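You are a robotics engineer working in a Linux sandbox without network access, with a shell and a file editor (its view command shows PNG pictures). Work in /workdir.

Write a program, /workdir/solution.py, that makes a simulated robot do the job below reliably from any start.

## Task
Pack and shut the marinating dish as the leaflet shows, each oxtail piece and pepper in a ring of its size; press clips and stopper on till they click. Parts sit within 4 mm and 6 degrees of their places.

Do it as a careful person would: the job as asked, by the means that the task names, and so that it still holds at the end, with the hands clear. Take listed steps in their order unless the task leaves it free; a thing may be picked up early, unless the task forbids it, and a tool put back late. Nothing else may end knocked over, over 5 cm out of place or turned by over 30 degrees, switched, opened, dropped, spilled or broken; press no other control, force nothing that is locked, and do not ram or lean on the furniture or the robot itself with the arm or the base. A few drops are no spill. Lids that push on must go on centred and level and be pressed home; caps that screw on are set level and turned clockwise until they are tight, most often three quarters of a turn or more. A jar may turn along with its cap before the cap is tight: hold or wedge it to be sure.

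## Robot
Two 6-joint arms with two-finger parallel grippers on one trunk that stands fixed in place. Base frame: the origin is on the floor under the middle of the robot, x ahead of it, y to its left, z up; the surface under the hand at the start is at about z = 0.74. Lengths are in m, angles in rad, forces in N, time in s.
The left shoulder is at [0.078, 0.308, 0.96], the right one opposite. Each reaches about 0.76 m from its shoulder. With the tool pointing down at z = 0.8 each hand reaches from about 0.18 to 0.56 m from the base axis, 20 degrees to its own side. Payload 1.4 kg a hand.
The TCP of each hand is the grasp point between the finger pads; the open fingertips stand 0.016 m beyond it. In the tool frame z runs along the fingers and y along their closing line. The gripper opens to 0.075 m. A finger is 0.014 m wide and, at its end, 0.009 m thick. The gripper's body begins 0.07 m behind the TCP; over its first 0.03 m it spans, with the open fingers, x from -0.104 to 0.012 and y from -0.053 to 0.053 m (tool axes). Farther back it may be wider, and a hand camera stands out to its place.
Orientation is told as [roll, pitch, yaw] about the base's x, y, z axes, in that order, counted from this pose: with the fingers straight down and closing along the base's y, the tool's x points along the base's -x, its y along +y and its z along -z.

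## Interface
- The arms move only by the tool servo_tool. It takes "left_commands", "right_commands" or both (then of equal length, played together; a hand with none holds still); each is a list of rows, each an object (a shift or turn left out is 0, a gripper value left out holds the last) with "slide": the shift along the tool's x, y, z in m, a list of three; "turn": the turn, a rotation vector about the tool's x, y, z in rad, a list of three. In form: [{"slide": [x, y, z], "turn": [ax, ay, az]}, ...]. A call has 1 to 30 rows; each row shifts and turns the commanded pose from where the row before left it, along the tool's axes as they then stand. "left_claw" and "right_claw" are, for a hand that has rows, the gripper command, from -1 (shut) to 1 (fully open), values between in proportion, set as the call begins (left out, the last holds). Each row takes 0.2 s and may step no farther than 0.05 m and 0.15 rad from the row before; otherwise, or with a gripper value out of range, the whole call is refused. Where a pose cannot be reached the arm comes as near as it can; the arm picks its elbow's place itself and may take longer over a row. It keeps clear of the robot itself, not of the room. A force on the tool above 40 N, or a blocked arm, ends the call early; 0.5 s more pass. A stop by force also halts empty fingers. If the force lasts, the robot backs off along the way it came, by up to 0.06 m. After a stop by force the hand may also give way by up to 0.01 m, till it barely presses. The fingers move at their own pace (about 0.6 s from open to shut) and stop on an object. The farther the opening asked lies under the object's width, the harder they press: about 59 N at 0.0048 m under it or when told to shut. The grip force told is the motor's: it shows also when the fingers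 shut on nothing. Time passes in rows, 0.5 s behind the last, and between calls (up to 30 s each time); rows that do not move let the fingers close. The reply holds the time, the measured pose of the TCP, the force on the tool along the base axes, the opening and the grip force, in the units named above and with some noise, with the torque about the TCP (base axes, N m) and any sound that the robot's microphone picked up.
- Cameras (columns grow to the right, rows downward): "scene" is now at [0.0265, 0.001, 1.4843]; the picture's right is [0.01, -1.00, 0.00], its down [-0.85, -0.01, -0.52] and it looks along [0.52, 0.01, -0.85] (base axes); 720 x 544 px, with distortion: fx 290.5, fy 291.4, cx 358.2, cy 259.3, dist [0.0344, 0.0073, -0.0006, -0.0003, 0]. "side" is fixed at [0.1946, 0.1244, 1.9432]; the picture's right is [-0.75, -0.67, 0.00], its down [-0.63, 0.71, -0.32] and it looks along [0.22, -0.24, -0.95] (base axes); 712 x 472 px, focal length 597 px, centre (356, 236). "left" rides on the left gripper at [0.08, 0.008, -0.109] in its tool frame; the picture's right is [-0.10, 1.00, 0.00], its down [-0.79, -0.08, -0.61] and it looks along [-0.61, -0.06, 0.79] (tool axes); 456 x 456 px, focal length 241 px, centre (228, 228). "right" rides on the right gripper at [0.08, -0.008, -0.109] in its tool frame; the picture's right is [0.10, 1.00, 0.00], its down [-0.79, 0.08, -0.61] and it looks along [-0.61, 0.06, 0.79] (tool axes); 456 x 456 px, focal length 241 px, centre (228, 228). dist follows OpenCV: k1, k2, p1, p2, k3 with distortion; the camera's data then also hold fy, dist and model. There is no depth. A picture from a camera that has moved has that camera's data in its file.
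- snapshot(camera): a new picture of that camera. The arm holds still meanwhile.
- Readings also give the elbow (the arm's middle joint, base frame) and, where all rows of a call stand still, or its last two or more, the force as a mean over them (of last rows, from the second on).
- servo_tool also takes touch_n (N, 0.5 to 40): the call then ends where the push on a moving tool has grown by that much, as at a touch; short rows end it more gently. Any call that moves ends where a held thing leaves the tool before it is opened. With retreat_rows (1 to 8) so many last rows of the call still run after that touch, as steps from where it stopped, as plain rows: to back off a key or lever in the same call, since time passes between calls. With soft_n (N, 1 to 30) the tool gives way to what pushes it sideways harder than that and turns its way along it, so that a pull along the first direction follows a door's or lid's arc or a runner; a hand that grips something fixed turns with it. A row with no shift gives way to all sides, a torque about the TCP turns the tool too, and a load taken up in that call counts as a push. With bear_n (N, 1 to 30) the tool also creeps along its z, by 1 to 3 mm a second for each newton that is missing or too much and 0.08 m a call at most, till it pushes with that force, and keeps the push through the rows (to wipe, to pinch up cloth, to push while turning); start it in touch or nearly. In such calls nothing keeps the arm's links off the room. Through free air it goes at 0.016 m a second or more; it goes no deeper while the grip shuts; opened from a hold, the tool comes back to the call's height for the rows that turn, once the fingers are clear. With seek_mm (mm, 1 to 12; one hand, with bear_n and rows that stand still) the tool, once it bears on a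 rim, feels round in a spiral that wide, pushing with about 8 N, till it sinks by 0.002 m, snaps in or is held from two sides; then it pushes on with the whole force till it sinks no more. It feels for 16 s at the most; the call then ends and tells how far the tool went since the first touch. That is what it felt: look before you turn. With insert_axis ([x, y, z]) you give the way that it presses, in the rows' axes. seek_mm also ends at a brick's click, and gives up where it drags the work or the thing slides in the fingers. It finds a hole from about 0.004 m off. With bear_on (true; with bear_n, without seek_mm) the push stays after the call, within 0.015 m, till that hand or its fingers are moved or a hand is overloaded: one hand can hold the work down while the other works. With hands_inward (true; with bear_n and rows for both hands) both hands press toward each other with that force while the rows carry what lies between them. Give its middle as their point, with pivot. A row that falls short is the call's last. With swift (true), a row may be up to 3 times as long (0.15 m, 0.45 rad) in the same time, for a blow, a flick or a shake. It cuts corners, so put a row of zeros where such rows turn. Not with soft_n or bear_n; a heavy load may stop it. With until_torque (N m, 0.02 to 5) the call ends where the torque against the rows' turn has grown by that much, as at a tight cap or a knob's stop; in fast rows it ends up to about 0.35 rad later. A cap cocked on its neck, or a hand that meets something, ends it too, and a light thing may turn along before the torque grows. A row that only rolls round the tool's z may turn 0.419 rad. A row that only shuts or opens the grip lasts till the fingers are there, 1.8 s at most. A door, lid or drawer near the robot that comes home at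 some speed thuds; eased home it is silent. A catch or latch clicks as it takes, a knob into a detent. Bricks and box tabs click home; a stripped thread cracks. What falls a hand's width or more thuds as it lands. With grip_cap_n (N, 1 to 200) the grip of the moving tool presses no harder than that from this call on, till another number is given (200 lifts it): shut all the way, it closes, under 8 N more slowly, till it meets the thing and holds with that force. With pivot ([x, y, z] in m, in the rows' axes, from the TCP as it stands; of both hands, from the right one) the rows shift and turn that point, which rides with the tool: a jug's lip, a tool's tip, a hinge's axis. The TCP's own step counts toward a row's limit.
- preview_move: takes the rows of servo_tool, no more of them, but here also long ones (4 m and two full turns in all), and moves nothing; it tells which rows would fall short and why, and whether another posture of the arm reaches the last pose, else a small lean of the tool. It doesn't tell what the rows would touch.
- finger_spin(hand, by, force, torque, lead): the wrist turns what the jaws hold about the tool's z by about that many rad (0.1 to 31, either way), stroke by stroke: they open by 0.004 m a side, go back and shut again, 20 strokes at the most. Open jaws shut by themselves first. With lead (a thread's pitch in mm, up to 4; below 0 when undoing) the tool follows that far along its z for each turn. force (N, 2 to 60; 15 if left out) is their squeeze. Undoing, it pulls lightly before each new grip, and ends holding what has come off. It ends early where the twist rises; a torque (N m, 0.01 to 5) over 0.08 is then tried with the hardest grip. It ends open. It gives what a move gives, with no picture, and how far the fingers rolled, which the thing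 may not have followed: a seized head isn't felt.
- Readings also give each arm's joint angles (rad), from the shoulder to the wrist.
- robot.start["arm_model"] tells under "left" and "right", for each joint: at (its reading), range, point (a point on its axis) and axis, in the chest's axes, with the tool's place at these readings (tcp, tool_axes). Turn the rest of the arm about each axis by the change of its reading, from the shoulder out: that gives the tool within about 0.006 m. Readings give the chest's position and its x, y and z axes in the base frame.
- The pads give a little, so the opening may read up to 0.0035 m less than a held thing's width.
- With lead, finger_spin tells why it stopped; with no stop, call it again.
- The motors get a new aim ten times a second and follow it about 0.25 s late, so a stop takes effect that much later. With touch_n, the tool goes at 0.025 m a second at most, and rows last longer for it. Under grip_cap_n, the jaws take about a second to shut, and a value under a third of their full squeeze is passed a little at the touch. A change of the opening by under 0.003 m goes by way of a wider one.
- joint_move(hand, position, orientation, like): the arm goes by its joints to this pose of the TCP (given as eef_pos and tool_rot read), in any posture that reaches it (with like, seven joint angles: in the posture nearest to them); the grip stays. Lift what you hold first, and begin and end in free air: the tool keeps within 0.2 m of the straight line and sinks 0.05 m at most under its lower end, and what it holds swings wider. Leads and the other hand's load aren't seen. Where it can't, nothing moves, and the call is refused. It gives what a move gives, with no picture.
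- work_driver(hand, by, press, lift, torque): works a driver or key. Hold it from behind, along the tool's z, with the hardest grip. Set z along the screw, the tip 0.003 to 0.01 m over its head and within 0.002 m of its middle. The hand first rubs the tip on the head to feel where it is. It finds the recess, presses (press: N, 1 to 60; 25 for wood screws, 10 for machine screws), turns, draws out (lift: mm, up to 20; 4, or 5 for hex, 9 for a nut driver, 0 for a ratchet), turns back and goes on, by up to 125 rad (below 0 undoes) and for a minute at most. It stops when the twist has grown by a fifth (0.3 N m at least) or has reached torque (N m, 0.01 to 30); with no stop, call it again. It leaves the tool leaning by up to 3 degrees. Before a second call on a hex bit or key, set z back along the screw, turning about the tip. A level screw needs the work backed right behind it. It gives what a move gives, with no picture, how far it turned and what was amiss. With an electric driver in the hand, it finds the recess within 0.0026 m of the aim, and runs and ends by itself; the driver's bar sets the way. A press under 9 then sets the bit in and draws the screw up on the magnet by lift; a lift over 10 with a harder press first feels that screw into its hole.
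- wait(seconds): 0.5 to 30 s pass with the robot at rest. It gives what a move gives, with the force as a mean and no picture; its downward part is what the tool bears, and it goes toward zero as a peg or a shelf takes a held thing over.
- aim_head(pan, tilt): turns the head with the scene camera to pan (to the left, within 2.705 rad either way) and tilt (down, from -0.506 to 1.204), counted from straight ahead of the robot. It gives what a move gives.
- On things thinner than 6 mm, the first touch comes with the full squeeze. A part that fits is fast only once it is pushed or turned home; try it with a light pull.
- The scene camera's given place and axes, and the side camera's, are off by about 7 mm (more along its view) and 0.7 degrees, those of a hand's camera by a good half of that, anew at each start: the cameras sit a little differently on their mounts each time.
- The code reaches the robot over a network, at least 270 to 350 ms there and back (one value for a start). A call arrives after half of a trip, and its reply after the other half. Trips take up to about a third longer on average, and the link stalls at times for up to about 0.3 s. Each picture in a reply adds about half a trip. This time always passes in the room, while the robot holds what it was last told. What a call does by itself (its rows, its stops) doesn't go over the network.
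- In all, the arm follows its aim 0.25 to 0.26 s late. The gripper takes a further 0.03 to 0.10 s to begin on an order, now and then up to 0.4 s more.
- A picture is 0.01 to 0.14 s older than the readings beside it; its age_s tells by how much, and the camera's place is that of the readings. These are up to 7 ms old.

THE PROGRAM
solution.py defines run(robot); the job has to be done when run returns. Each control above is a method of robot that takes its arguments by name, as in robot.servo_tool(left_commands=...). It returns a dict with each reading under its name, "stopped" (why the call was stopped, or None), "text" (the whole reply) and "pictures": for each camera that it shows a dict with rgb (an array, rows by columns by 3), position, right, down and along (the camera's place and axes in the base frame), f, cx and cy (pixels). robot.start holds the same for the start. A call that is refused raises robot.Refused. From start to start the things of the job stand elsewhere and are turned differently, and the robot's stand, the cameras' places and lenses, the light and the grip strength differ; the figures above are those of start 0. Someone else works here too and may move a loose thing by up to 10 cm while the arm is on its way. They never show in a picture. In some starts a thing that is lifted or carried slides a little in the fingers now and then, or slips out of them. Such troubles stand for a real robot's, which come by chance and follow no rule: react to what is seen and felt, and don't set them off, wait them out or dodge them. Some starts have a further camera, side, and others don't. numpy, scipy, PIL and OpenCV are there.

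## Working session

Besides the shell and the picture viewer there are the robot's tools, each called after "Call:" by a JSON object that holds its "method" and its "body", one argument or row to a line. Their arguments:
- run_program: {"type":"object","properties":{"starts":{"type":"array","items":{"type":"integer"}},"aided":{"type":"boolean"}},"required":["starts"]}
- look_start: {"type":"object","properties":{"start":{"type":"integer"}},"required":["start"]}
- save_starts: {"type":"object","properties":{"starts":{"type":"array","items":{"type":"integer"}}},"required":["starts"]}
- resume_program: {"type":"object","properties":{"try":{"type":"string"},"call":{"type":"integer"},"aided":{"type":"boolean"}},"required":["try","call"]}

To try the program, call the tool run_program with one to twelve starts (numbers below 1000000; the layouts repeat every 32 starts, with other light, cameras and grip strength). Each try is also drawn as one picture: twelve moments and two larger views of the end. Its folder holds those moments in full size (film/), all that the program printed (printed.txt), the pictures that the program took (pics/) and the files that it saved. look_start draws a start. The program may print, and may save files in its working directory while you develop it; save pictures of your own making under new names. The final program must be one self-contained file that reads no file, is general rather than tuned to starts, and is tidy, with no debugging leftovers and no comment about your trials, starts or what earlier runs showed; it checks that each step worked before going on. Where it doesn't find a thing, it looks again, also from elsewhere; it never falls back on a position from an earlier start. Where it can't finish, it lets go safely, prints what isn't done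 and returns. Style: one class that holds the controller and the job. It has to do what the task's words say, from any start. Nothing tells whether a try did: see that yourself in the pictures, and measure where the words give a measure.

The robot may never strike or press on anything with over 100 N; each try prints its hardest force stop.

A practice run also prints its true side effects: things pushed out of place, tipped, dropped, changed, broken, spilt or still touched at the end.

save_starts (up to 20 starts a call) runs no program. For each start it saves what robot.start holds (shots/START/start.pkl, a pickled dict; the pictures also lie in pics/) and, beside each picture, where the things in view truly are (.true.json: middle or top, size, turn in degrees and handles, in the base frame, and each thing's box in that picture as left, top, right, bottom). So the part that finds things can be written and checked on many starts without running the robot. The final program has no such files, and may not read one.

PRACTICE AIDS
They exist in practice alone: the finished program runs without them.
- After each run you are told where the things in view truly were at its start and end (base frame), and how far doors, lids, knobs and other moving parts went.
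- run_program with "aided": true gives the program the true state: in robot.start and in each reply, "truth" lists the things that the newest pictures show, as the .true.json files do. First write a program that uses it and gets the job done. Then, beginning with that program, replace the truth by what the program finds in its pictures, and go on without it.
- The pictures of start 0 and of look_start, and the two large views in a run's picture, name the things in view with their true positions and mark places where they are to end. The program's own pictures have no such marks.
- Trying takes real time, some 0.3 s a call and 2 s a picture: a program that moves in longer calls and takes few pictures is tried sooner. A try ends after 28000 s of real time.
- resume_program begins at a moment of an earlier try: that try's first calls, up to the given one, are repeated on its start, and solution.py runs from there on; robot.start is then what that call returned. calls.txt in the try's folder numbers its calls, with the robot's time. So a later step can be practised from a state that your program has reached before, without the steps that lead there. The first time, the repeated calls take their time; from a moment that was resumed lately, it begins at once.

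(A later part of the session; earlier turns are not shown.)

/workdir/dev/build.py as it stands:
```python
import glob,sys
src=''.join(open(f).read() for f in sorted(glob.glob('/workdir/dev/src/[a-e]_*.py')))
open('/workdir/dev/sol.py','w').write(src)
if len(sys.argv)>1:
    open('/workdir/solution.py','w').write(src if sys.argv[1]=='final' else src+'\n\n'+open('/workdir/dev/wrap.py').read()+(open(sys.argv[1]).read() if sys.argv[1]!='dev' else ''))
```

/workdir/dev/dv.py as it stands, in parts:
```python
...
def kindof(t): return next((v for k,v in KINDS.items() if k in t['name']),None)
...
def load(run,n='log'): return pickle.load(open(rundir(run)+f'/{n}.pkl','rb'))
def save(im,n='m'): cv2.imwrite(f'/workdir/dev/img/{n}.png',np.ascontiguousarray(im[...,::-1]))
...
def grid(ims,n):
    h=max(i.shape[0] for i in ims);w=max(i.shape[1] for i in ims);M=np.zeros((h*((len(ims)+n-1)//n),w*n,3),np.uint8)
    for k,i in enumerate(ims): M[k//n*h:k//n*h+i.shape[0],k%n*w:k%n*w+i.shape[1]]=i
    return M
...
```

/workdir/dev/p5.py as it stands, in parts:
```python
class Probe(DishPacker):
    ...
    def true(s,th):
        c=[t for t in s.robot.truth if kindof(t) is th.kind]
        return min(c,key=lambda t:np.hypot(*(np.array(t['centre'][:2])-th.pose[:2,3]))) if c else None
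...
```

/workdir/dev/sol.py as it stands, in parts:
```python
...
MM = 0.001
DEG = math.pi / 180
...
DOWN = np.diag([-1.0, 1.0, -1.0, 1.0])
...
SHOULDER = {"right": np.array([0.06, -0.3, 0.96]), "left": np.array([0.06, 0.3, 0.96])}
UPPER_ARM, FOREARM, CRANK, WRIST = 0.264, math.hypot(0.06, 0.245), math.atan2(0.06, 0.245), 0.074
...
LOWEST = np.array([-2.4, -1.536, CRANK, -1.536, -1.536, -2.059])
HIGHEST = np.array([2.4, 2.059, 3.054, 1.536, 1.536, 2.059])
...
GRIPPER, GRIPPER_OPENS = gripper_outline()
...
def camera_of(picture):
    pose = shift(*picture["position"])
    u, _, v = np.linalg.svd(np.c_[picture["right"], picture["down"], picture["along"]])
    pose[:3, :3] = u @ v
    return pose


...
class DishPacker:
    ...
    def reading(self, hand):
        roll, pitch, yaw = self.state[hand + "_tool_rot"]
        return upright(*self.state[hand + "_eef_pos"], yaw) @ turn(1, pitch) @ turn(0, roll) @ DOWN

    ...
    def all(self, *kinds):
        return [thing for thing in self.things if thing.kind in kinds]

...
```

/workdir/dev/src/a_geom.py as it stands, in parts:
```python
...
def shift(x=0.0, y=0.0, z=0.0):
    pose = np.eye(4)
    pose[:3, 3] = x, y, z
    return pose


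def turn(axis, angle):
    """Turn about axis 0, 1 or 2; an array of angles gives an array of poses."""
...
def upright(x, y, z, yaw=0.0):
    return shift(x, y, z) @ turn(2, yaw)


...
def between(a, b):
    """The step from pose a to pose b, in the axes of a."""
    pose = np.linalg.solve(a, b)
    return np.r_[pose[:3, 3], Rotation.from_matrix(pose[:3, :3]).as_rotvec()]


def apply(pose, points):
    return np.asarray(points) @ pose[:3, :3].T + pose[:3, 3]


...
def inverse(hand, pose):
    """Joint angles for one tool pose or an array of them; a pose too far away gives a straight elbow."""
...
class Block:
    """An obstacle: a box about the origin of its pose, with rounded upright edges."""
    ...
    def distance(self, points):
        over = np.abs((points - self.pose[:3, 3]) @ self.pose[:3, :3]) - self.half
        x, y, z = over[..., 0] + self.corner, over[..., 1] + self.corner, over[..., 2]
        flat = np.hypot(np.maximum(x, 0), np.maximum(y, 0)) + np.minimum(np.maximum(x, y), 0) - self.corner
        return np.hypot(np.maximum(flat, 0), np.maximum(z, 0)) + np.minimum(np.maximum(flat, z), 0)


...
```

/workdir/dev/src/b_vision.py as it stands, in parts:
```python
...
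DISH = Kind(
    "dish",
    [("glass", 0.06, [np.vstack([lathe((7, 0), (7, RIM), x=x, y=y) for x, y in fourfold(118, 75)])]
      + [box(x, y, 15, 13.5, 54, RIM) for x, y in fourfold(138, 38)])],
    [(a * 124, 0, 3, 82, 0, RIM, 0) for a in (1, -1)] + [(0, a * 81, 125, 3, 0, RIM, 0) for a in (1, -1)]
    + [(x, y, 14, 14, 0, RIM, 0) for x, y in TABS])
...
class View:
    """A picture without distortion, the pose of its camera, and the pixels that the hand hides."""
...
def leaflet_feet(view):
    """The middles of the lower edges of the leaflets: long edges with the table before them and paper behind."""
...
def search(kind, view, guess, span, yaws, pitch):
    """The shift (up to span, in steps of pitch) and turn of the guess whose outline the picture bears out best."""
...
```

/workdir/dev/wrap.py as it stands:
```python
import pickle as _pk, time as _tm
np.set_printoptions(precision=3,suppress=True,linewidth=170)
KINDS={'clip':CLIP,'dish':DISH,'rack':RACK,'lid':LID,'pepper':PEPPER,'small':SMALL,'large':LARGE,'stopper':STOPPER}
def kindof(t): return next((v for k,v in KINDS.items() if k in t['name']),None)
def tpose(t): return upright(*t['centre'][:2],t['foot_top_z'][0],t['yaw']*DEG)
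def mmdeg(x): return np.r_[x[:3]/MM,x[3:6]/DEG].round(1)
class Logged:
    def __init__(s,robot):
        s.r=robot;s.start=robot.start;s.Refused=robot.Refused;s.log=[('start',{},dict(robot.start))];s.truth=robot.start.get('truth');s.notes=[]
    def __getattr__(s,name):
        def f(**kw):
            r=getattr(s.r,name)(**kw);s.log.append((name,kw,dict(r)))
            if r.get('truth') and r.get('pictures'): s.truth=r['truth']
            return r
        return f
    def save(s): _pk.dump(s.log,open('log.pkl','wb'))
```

```bash
cd /workdir/dev; cat p6.py p5.py | head -70; python - <<'E'
from dv import *
S=pickle.load(open('scenes.pkl','rb'))
ims=[S[i][1]['rgb'] for i in (3,13)]
save(cv2.resize(grid(ims,2),None,fx=1.3,fy=1.3))
E
```

```text
def run(robot):
    r=Logged(robot);s=DishPacker(r)
    try:
        s.park('left');s.park('right');s.call('aim_head',pan=-0.12,tilt=1.0);r.snapshot(camera='scene')
    finally:
        r.save()
class Probe(DishPacker):
    def look(s,h):
        v=super().look(h);s.robot.log[-1][1].update(camera_pose=v.camera,tool=v.tool,hidden=np.packbits(v.hidden),tag=getattr(s,'tag',''));return v
    def n(s): return len(s.robot.log)-1
    def true(s,th):
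        c=[t for t in s.robot.truth if kindof(t) is th.kind]
        return min(c,key=lambda t:np.hypot(*(np.array(t['centre'][:2])-th.pose[:2,3]))) if c else None
    def say(s,h,*a):
        st=s.state;snd=[l for l in st['text'].split('\n') if 'ound' in l or 'click' in l or 'thud' in l]
        lag=(s.arms[h].aim[:3,3]-s.reading(h)[:3,3])/MM
        print(s.n(),*a,'gap %.1f'%(s.gap(h)/MM),'F',st[h+'_contact_force'],'lag',lag.round(1),st['stopped'] or '',*snd)
    def rel(s,th,site):
        t=s.true(th);e=between(site,tpose(t));e[5]=wrap(e[5],math.pi);return f"{mmdeg(e)[[0,1,2,5]]} tilt {t['tilt']}"
    def relook(s,h,th,tag):
        s.tag=tag;v=s.look(h);k=th.kind
        if k in(SMALL,LARGE): return v,None
        g,_=search(k,v,th.pose,0.015,np.array([-8,-4,0,4,8])*DEG if len(k.turns)==2 else [0],0.003)
        return v,fit(k,v,g,[.01,.01,.002,.005,.005,.2 if len(k.turns)==2 else 1e-4])
    def touch(s,h,tag,G,gap,top,bottom):
        G=G.copy();G[2,3]=top
        if not np.isfinite(s.strain(h,G)): print(tag,'unreachable');return
        s.straight(h,G,0.03,keep_lag=False,gap=gap);s.straight(h,shift(z=-.01)@G);G[2,3]=bottom;z=None
        for i in range(4):
            ok=s.straight(h,G,0.004,touch_n=4);T=s.tool(h);z=T[2,3]
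            if ok: break
            s.drive(h,[shift(z=-.005*k)@s.arms[h].aim for k in (1,2,3)],2);T2=s.tool(h)
            if z-T2[2,3]<.007: break
        print(tag,'z %.1f %.1f'%((z-0.8)/MM,(s.tool(h)[2,3]-.8)/MM),((s.tool(h)-G)[:2,3]/MM).round(1),i,ok,s.state[h+'_contact_force'][2])
        T=s.tool(h);T[2,3]=top;s.straight(h,T,0.03,keep_lag=False)
def run(robot):
    r=Logged(robot);s=Probe(r);t0=_tm.time()
    try:
        s.park('left');s.park('right');s.call('aim_head',pan=-0.12,tilt=1.0);r.snapshot(camera='scene')
        s.things=[Thing(kindof(t),tpose(t)) for t in r.truth if kindof(t)]
        D=s.one(DISH);x0=D.pose[0,3]+0.25;h='right'
        s.leaflets=[Block(shift(x0,D.pose[1,3],TABLE)@turn(1,31*DEG)@shift(0.05,0,0.15),np.array([0.05,0.21,0.15]))]
        s.use(h)
        def P():
            r.snapshot(camera='scene');t=s.true(D)
            if t: D.pose=tpose(t)
            return D.pose@turn(2,math.pi/2)@shift(0,-.02)
        s.travel(h,P()@shift(.05,0,.13)@DOWN,0)
        if D.pose[0,3]<.31:
            for d in (8,11,14,20,28,34,38,42,46,50,55,62): s.touch(h,f'fin {d}',P()@shift(.078-d*MM)@DOWN,.03,.845,.768)
            for d in (7,9,12): s.touch(h,f'back {d}',P()@shift(-.078+d*MM)@DOWN,.03,.85,.768)
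        else:
            for d in (9,11,13,16,19,22,26,30): s.touch(h,f'side {d}',P()@shift(.078-.015-d*MM)@turn(2,math.pi/2)@DOWN,.03,.845,.768)
            for d in (24,30,36,42,48,54): s.touch(h,f'diag {d}',P()@shift(.078-d*MM)@turn(2,math.pi/4)@DOWN,.03,.845,.768)
    finally:
        r.save()
```

View /workdir/dev/img/m.png

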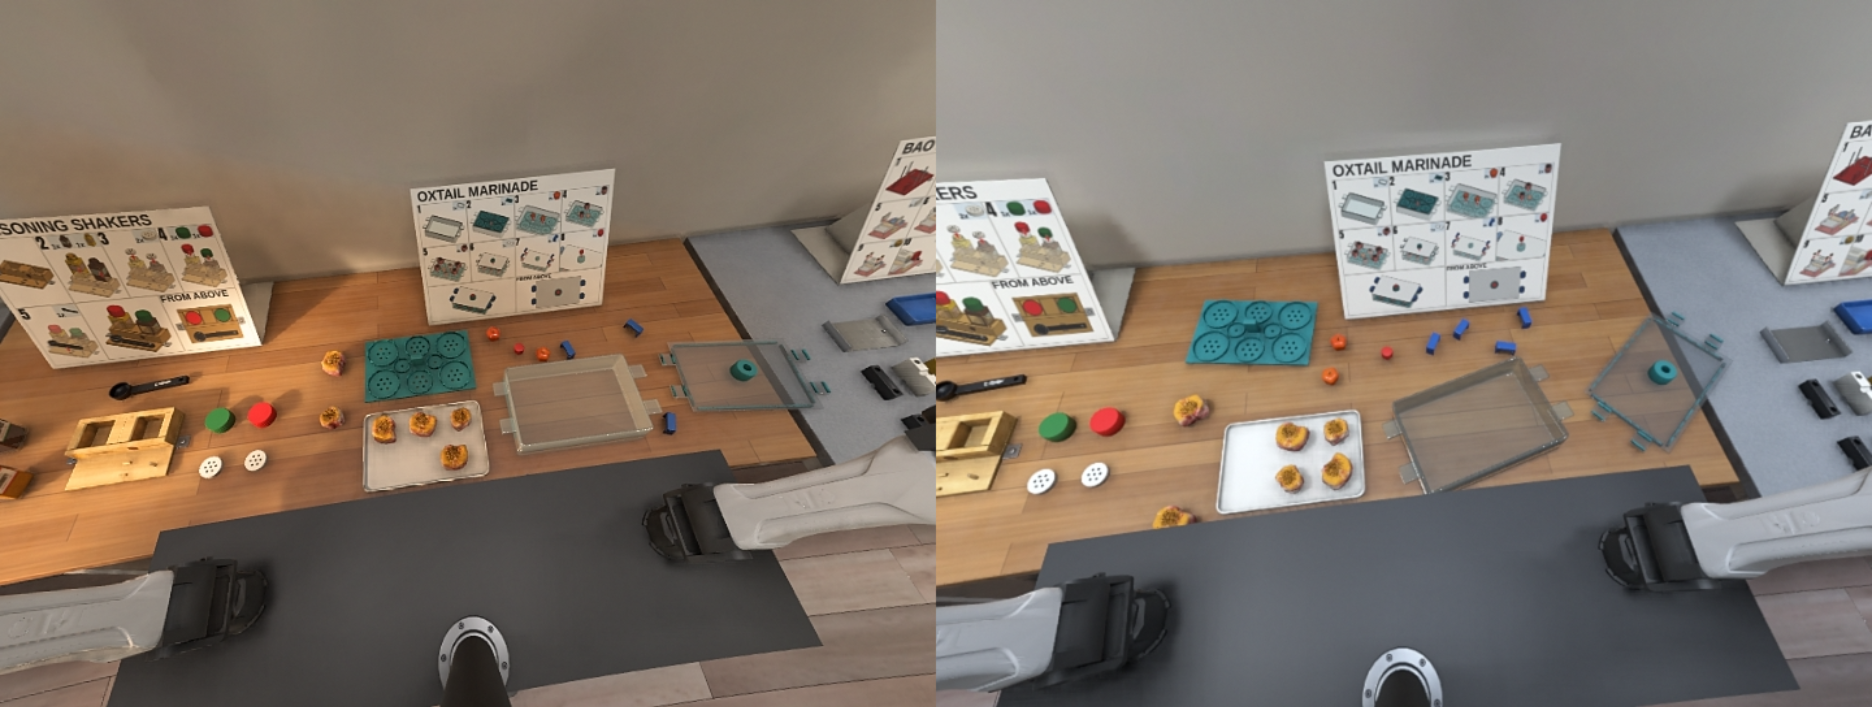

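```bash
cd /workdir/dev; cat > p7.py <<'E'
def run(robot):
    s=DishPacker(robot);rng=np.random.default_rng(1);out=[];h='right'
    cur=s.reading(h)
    def rows(P): return [{"slide":t[:3].tolist(),"turn":t[3:].tolist()} for t in (between(a,b) for a,b in zip([cur]+P,P))]
    t0=_tm.time()
    while len(out)<420 and _tm.time()-t0<450:
        y=rng.uniform(-.5,.15);z=rng.choice([.765,.765,.8,.84,.88]);yaw=rng.uniform(-180,180)*DEG;tilt=rng.uniform(-35,35)*DEG;roll=rng.choice([0,0,-15,15])*DEG
        P=[upright(x,y,z,yaw)@turn(1,-tilt)@turn(0,roll)@DOWN for x in np.arange(.33,.129,-.008)]
        q=inverse(h,np.array(P));ok=(np.minimum(q-LOWEST,HIGHEST-q).min(1)>.03)&(q[:,2]>CRANK+.1)
        if not ok[:6].all(): continue
        P=P[:np.r_[ok,False].argmin()]
        pre=[shift(.03,0,.95-z)@P[0]]
        try: t=robot.preview_move(right_commands=rows(pre+P))['text']
        except robot.Refused as e: t='REF '+str(e)
        out.append((P,t))
    _pk.dump(out,open('prev.pkl','wb'));print(len(out),out[0][1][:300],out[1][1][:300])
E
python build.py p7.py
```

```text
(no output)
```

Call:
{"method": "run_program", "body": {
  "starts": [0],
  "aided": true
}}

```text
start 0: the program ran to its end; ended at 137 s after 420 calls; force stops 0; side effects: none; picture: runs/016_start0/film.png
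truly, at the start (base frame, m): marinating dish middle [0.455, -0.2, 0.77], turned -90.0 degrees; marinating rack middle [0.595, 0.096, 0.761], turned -89.0 degrees; large curried oxtail piece middle [0.376, 0.154, 0.761], turned -94.0 degrees; large curried oxtail piece middle [0.451, 0.09, 0.761], turned -4.0 degrees; large curried oxtail piece middle [0.383, 0.016, 0.761], turned 63.0 degrees; large curried oxtail piece middle [0.55, 0.271, 0.757], turned -155.0 degrees; small curried oxtail piece middle [0.452, 0.267, 0.757], turned 131.0 degrees; small curried oxtail piece middle [0.451, 0.015, 0.761], turned -4.0 degrees; scotch bonnet pepper middle [0.59, -0.207, 0.756], turned 70.0 degrees; scotch bonnet pepper middle [0.339, -0.146, 0.756], turned -174.0 degrees; marinating lid middle [0.499, -0.497, 0.757], turned 14.0 degrees; lid clip middle [0.65, -0.311, 0.751], turned -35.0 degrees; lid clip middle [0.348, -0.234, 0.751], turned -4.0 degrees; lid clip middle [0.637, -0.065, 0.751], turned -76.0 degrees; lid clip middle [0.575, -0.306, 0.751], turned -75.0 degrees; vent stopper middle [0.609, -0.128, 0.752], turned 82.0 degrees
truly, at the end (base frame, m): marinating dish middle [0.455, -0.2, 0.77], turned -90.0 degrees; marinating rack middle [0.595, 0.096, 0.761], turned -89.0 degrees; large curried oxtail piece middle [0.376, 0.154, 0.761], turned -94.0 degrees; large curried oxtail piece middle [0.451, 0.09, 0.761], turned -4.0 degrees; large curried oxtail piece middle [0.383, 0.016, 0.761], turned 63.0 degrees; large curried oxtail piece middle [0.55, 0.271, 0.757], turned -155.0 degrees; small curried oxtail piece middle [0.452, 0.267, 0.757], turned 131.0 degrees; small curried oxtail piece middle [0.451, 0.015, 0.761], turned -4.0 degrees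; scotch bonnet pepper middle [0.59, -0.207, 0.756], turned 70.0 degrees; scotch bonnet pepper middle [0.339, -0.146, 0.756], turned -174.0 degrees; marinating lid middle [0.499, -0.497, 0.757], turned 14.0 degrees; lid clip middle [0.65, -0.311, 0.751], turned -35.0 degrees; lid clip middle [0.348, -0.234, 0.751], turned -4.0 degrees; lid clip middle [0.637, -0.065, 0.751], turned -76.0 degrees; lid clip middle [0.575, -0.306, 0.751], turned -75.0 degrees; vent stopper middle [0.609, -0.128, 0.752], turned 82.0 degrees
420 right hand would fall short: row 18, 19, 20, 21, 22, 23, 24, 25, 26, 27 (row 18: the arm would meet the robot's body; short by 0.005 m and 0.0 rad; no clear posture reaches the last pose from here) right hand would fall short: row 15, 16, 17, 18, 19, 20, 21, 22, 23, 24, 25, 26, 27 (row 15: the arm would meet the robot's body; short by 0.005 m and 0.0 rad; no clear posture reaches the last pose from here)
```

```bash
cd /workdir/dev; cat > t22.py <<'E'
from dv import *
import re,collections
O=load('016_start0','prev');print(collections.Counter(re.sub(r'[\d\.,]+','',t.split(';')[0].split('(')[-1])[:70] for P,t in O))
D=[]
for P,t in O:
    m=re.search(r'\(row (\d+): the arm would meet',t)
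    if not m: continue
    k=int(m[1])-2
    if k<1: print('early',k,P[0][:3,3]);continue
    T=shift(.004)@P[k];W=apply(T,GRIPPER+GRIPPER_OPENS*.075);q=inverse('right',T)
    low=W[W[:,2]<.865];x=low[:,0].min() if len(low) else np.nan
    D.append((T,q,x,np.hypot(*(W[:,:2]-SHOULDER['right'][:2]).T).min()))
print(len(D))
X=np.array([(*T[:3,3],x,p,q[2],q[1]) for T,q,x,p in D])
for z in (.765,.8,.84,.88):
    A=X[abs(X[:,2]-z)<.001];A=A[np.argsort(A[:,1])]
    print(z);print(' '.join(f'{a[1]:.2f}:{a[3]*1000:.0f}/{a[4]*1000:.0f}' for a in A))
pickle.dump(D,open('meet.pkl','wb'))
E
python t22.py
```

```text
Counter({"row : the arm would meet the robot's body": 301, ' is at the shoulder)': 86, 'every row is in reach': 33})
301
0.765
-0.49:104/132 -0.47:84/147 -0.47:60/170 -0.47:68/160 -0.47:153/146 -0.46:103/90 -0.46:75/62 -0.45:118/163 -0.45:81/136 -0.43:117/162 -0.43:158/105 -0.42:162/146 -0.42:129/160 -0.42:101/83 -0.41:134/77 -0.41:150/155 -0.40:157/114 -0.40:151/138 -0.40:160/102 -0.40:156/167 -0.39:156/92 -0.39:159/94 -0.38:148/140 -0.38:100/121 -0.37:155/145 -0.37:161/102 -0.37:105/76 -0.36:159/112 -0.36:160/104 -0.36:155/78 -0.35:154/139 -0.35:163/86 -0.35:161/104 -0.35:163/111 -0.34:147/132 -0.34:165/116 -0.34:157/97 -0.32:165/113 -0.32:159/105 -0.31:166/112 -0.30:162/109 -0.30:105/31 -0.30:166/107 -0.29:149/84 -0.29:160/100 -0.29:164/104 -0.29:155/105 -0.28:164/119 -0.28:144/111 -0.28:166/117 -0.27:163/103 -0.26:155/112 -0.26:155/136 -0.26:164/98 -0.25:158/110 -0.25:156/124 -0.25:152/101 -0.24:167/112 -0.24:169/113 -0.24:125/77 -0.24:160/108 -0.23:143/104 -0.23:112/52 -0.23:162/140 -0.22:148/97 -0.22:140/86 -0.22:159/94 -0.22:158/156 -0.21:154/146 -0.21:145/150 -0.20:123/112 -0.20:149/117 -0.20:153/95 -0.19:156/85 -0.19:157/172 -0.19:153/86 -0.19:164/112 -0.18:166/158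 -0.18:149/181 -0.18:74/121 -0.18:160/189 -0.18:161/179 -0.17:107/78 -0.17:156/138 -0.17:152/180 -0.16:93/101 -0.16:166/115 -0.16:167/172 -0.15:169/148 -0.15:126/106 -0.15:163/140 -0.15:156/184 -0.15:163/155 -0.14:157/200 -0.14:170/159 -0.13:165/190 -0.13:155/140 -0.12:153/230 -0.11:164/154 -0.11:156/243 -0.11:148/119 -0.10:164/173 -0.10:158/232 -0.09:154/124 -0.09:162/164 -0.08:145/142 -0.08:151/159 -0.08:164/242 -0.07:162/249 -0.07:144/174 -0.07:166/223 -0.05:147/178 -0.05:164/231 -0.04:162/204 -0.03:149/166 -0.03:161/259 -0.03:165/263 -0.02:94/224 -0.02:155/187 -0.01:151/203 -0.01:154/296 -0.00:71/241 -0.00:70/264 0.00:153/294 0.01:165/310 0.02:160/339 0.03:161/294 0.03:143/263 0.04:171/256 0.04:160/317 0.04:153/290 0.05:159/294 0.05:136/302 0.06:158/285 0.08:154/365 0.08:158/349 0.09:161/281 0.10:159/389 0.11:159/389 0.11:155/325 0.12:158/416 0.12:105/364
0.8
-0.47:153/151 -0.45:170/165 -0.45:102/127 -0.41:159/160 -0.41:141/130 -0.40:160/133 -0.40:102/55 -0.38:168/89 -0.38:143/141 -0.37:163/105 -0.37:126/50 -0.36:166/104 -0.35:152/61 -0.34:162/116 -0.34:171/89 -0.32:161/95 -0.32:171/35 -0.31:158/122 -0.30:164/104 -0.30:166/78 -0.29:114/28 -0.29:171/103 -0.27:172/114 -0.27:166/139 -0.24:172/116 -0.24:165/100 -0.23:163/103 -0.22:164/112 -0.22:167/121 -0.22:166/125 -0.21:163/48 -0.20:151/151 -0.19:161/150 -0.19:170/172 -0.18:150/162 -0.18:160/106 -0.16:160/204 -0.15:155/78 -0.15:155/171 -0.14:166/170 -0.12:126/177 -0.11:154/235 -0.11:158/129 -0.10:130/123 -0.10:158/247 -0.09:151/131 -0.09:166/204 -0.07:150/268 -0.07:91/158 -0.06:156/228 -0.06:160/269 -0.06:164/230 -0.06:164/226 -0.04:156/257 -0.03:163/204 -0.02:158/242 -0.01:163/282 0.01:162/265 0.02:159/248 0.04:154/305 0.04:165/303
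0.84
-0.48:156/134 -0.47:149/155 -0.46:89/121 -0.45:154/168 -0.45:112/74 -0.44:113/162 -0.43:107/88 -0.41:149/61 -0.40:138/137 -0.39:158/114 -0.37:177/62 -0.37:165/126 -0.37:157/75 -0.37:160/123 -0.36:159/103 -0.35:159/113 -0.35:160/84 -0.34:226/71 -0.33:164/116 -0.33:160/109 -0.28:161/126 -0.28:160/42 -0.28:162/106 -0.27:161/129 -0.27:223/60 -0.27:214/40 -0.27:162/101 -0.26:164/101 -0.26:128/112 -0.26:161/115 -0.25:156/66 -0.23:151/63 -0.20:162/122 -0.19:160/179 -0.18:156/71 -0.17:122/165 -0.15:166/127 -0.15:172/185 -0.14:157/74 -0.12:157/96 -0.12:150/141 -0.11:160/145 -0.10:159/208 -0.09:159/167 -0.08:162/201 -0.06:153/144 -0.02:159/250 0.04:160/306 0.04:150/291 0.04:155/301 0.05:161/274 0.07:148/307 0.14:157/347
0.88
-0.45:95/57 -0.42:181/49 -0.41:163/112 -0.38:155/53 -0.38:114/64 -0.38:119/63 -0.37:100/53 -0.35:174/62 -0.34:126/70 -0.32:151/68 -0.31:165/50 -0.31:259/53 -0.31:146/61 -0.30:209/65 -0.30:162/73 -0.29:160/70 -0.29:151/71 -0.27:132/78 -0.27:162/84 -0.27:105/59 -0.25:161/68 -0.25:180/35 -0.24:105/61 -0.23:169/61 -0.23:176/62 -0.22:169/65 -0.22:133/61 -0.20:151/52 -0.20:160/108 -0.20:160/97 -0.20:107/73 -0.20:160/54 -0.18:154/87 -0.17:167/66 -0.16:175/63 -0.12:161/157 -0.09:159/64 -0.09:97/189 -0.09:161/141 -0.03:154/197 -0.01:155/252 0.03:128/282 0.09:154/324 0.10:157/314 0.10:160/335
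```

```bash
cd /workdir/dev; cat > t23.py <<'E'
from dv import *
D=pickle.load(open('meet.pkl','rb'));T=np.array([d[0] for d in D]);Q=np.array([d[1] for d in D])
pts=GRIPPER+GRIPPER_OPENS*.075
W=pts@T[:,:3,:3].transpose(0,2,1)+T[:,None,:3,3]
def dist(p):
    fx,top,bot,hy,r,m=p
    B=Block(shift(fx-.3,0,(top+bot)/2),np.array([.3,hy,(top-bot)/2]))
    return B.distance(W)-m,np.hypot(W[...,0]-.06,W[...,1]+.3)-r+np.maximum(top-W[...,2],0)
def res(p): a,b=dist(p);return np.minimum(a.min(1),b.min(1))/MM
for p0 in ([.15,.85,.7,.42,.06,.01],[.15,.85,.8,.42,.06,.01]):
    r=least_squares(res,p0,loss='cauchy',f_scale=3,x_scale=.01);print(r.x,np.percentile(r.fun,[1,5,25,50,75,95,99]))
a,b=dist(r.x);e=res(r.x)
for i in np.argsort(-e)[:14].tolist()+np.argsort(e)[:8].tolist():
    j=a[i].argmin();print(round(e[i]),T[i,:3,3],Q[i],(pts[j]/MM).round(),W[i,j],round(b[i].min()/MM))
E
python t23.py
```

```text
[ 0.211  0.902  0.742  0.485  0.062 -0.049] [-23.725  -9.541  -3.215  -0.289   2.937   8.248  10.331]
[ 0.231  0.923  0.72   0.506  0.062 -0.07 ] [-15.119  -9.028  -3.111  -0.299   2.917   8.241  10.438]
12 [ 0.254 -0.077  0.765] [ 1.189  0.907  1.71   0.949  0.501 -0.451] [  12.   53. -100.] [ 0.174 -0.048  0.84 ] 189
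11 [ 0.23  -0.146  0.84 ] [ 1.002  0.487  1.981  1.059  0.237 -0.524] [-104.   57.  -42.] [ 0.172 -0.035  0.832] 123
11 [ 0.23  -0.271  0.8  ] [-0.239  0.017  2.671  0.51  -0.164  1.238] [ 12. -57. -32.] [ 0.172 -0.27   0.834] 79
10 [ 0.198 -0.291  0.88 ] [-0.3   -0.535  2.62   1.055 -0.034  1.588] [ -7. -38.  16.] [ 0.16  -0.285  0.864] 13
10 [ 0.23  -0.242  0.8  ] [-0.012 -0.047  2.701  0.496 -0.096  1.48 ] [ 12. -57. -32.] [ 0.172 -0.238  0.834] 90
10 [ 0.246 -0.404  0.765] [-0.82   0.174  2.723  0.05  -0.178  0.954] [  12.  -53. -100.] [ 0.172 -0.381  0.848] 120
10 [ 0.206 -0.297  0.88 ] [ 0.458 -0.519  2.631  1.026  0.111 -1.601] [-7. 38. 16.] [ 0.17  -0.31   0.863] 15
10 [ 0.238 -0.286  0.8  ] [-0.312 -0.134  2.804  0.294 -0.201  0.95 ] [ 12. -53. -62.] [ 0.171 -0.299  0.847] 64
10 [0.23  0.035 0.765] [ 1.112  0.643  1.864  0.45  -0.075 -0.384] [ 12.  57. -42.] [0.171 0.019 0.803] 242
9 [ 0.238 -0.344  0.8  ] [-0.773  0.101  2.675  0.377 -0.388  0.827] [ 12. -53. -62.] [ 0.171 -0.346  0.848] 61
9 [ 0.238 -0.337  0.8  ] [-0.504 -0.117  2.76   0.286 -0.17   0.627] [ 12. -53. -62.] [ 0.171 -0.352  0.845] 36
9 [ 0.254 -0.188  0.8  ] [ 0.952  0.544  2.167  0.811  0.399 -0.77 ] [-104.   53. -100.] [ 0.17  -0.062  0.832] 133
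9 [ 0.23  -0.143  0.765] [ 0.852  0.326  2.419  0.361 -0.031 -0.74 ] [-104.   57.  -32.] [ 0.17  -0.042  0.802] 128
9 [ 0.182 -0.218  0.88 ] [-0.223 -0.48   2.729  0.974 -0.417  1.372] [-34. -38.   4.] [ 0.143 -0.246  0.862] 11
-28 [ 0.158 -0.246  0.88 ] [ 0.2   -0.521  2.608  1.007 -0.348 -0.61 ] [  7. -38.  16.] [ 0.18  -0.27   0.854] -28
-26 [ 0.206 -0.32   0.8  ] [ 0.206 -0.053  2.712  0.443  0.259 -0.16 ] [ 12.  53. -62.] [ 0.171 -0.261  0.846] -26
-22 [ 0.246 -0.22   0.765] [ 0.25   0.006  2.923 -0.22  -0.342 -0.628] [  98.   22. -132.] [ 0.14  -0.332  0.827] 120
-15 [ 0.294 -0.344  0.765] [-0.378  0.139  2.795 -0.213 -0.455 -0.778] [  98.   22. -132.] [ 0.147 -0.399  0.817] 173
-13 [ 0.206 -0.416  0.88 ] [-0.941 -0.441  2.592  0.668 -0.39  -0.337] [  7. -48.  -4.] [ 0.177 -0.453  0.87 ] -13
-12 [ 0.238 -0.035  0.765] [ 0.959  0.325  2.515 -0.233 -0.071 -0.119] [  98.   22. -132.] [ 0.149 -0.16   0.828] 199
-12 [ 0.174 -0.302  0.765] [0.218 0.255 2.66  0.426 0.223 0.228] [ 12.  38. -32.] [ 0.166 -0.258  0.788] -12
-12 [ 0.158 -0.311  0.88 ] [-0.247 -0.365  2.543  1.083 -0.239 -0.66 ] [  7. -38.  16.] [ 0.165 -0.343  0.855] -12
```

```bash
cd /workdir/dev; python - <<'E'
from dv import *
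for n in range(32):
    s=pickle.load(open(f'/workdir/shots/{n}/start.pkl','rb'));T={}
    for f in glob.glob(f'/workdir/shots/{n}/pics/*.true.json'):
        j=json.load(open(f));j=j if isinstance(j,list) else j.get('things',j)
        for t in j: T[t['name'],tuple(t['centre'])]=t
    p=s['pictures']['scene'];v=View(p,camera_of(p));D=[t for t in T.values() if kindof(t) is DISH]
    print(n,len([t for t in T.values() if kindof(t)]),[np.round(f[:2]-D[0]['centre'][:2],2).tolist() for f in leaflet_feet(v)] if D else None,end='; ')
E
```

```text
0 16 [[0.44, 0.41], [0.25, 0.86], [0.25, -0.01]]; 1 16 [[0.22, -0.0]]; 2 16 [[0.24, 0.06]]; 3 16 [[0.44, 0.43], [0.25, -0.0], [0.25, 0.87]]; 4 16 [[0.26, -0.0]]; 5 16 [[0.24, -0.09]]; 6 16 [[0.25, -0.01]]; 7 16 [[0.48, 0.43], [0.29, 0.01], [0.29, 0.83]]; 8 16 [[0.26, 0.87], [0.44, 0.44], [0.25, 0.02]]; 9 16 [[0.27, 0.02]]; 10 16 []; 11 16 []; 12 16 [[0.69, 0.67], [0.25, 0.01]]; 13 16 []; 14 16 [[0.27, 0.07]]; 15 16 [[0.23, 0.0]]; 16 16 [[0.47, 0.34]]; 17 16 [[0.44, 0.43], [0.24, 0.01], [0.24, 0.83]]; 18 16 []; 19 16 [[0.28, 0.02]]; 20 16 []; 21 16 [[0.44, 0.44]]; 22 16 [[0.45, 0.41], [0.26, -0.01], [0.25, 0.81]]; 23 16 [[0.27, -0.02]]; 24 16 [[0.26, -0.03]]; 25 16 [[0.25, -0.02]]; 26 16 [[0.27, 0.06]]; 27 16 [[0.27, -0.01]]; 28 16 [[0.26, 0.05]]; 29 16 [[0.25, -0.02]]; 30 16 []; 31 16 [[0.46, 0.37], [0.27, -0.05]]; 
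```

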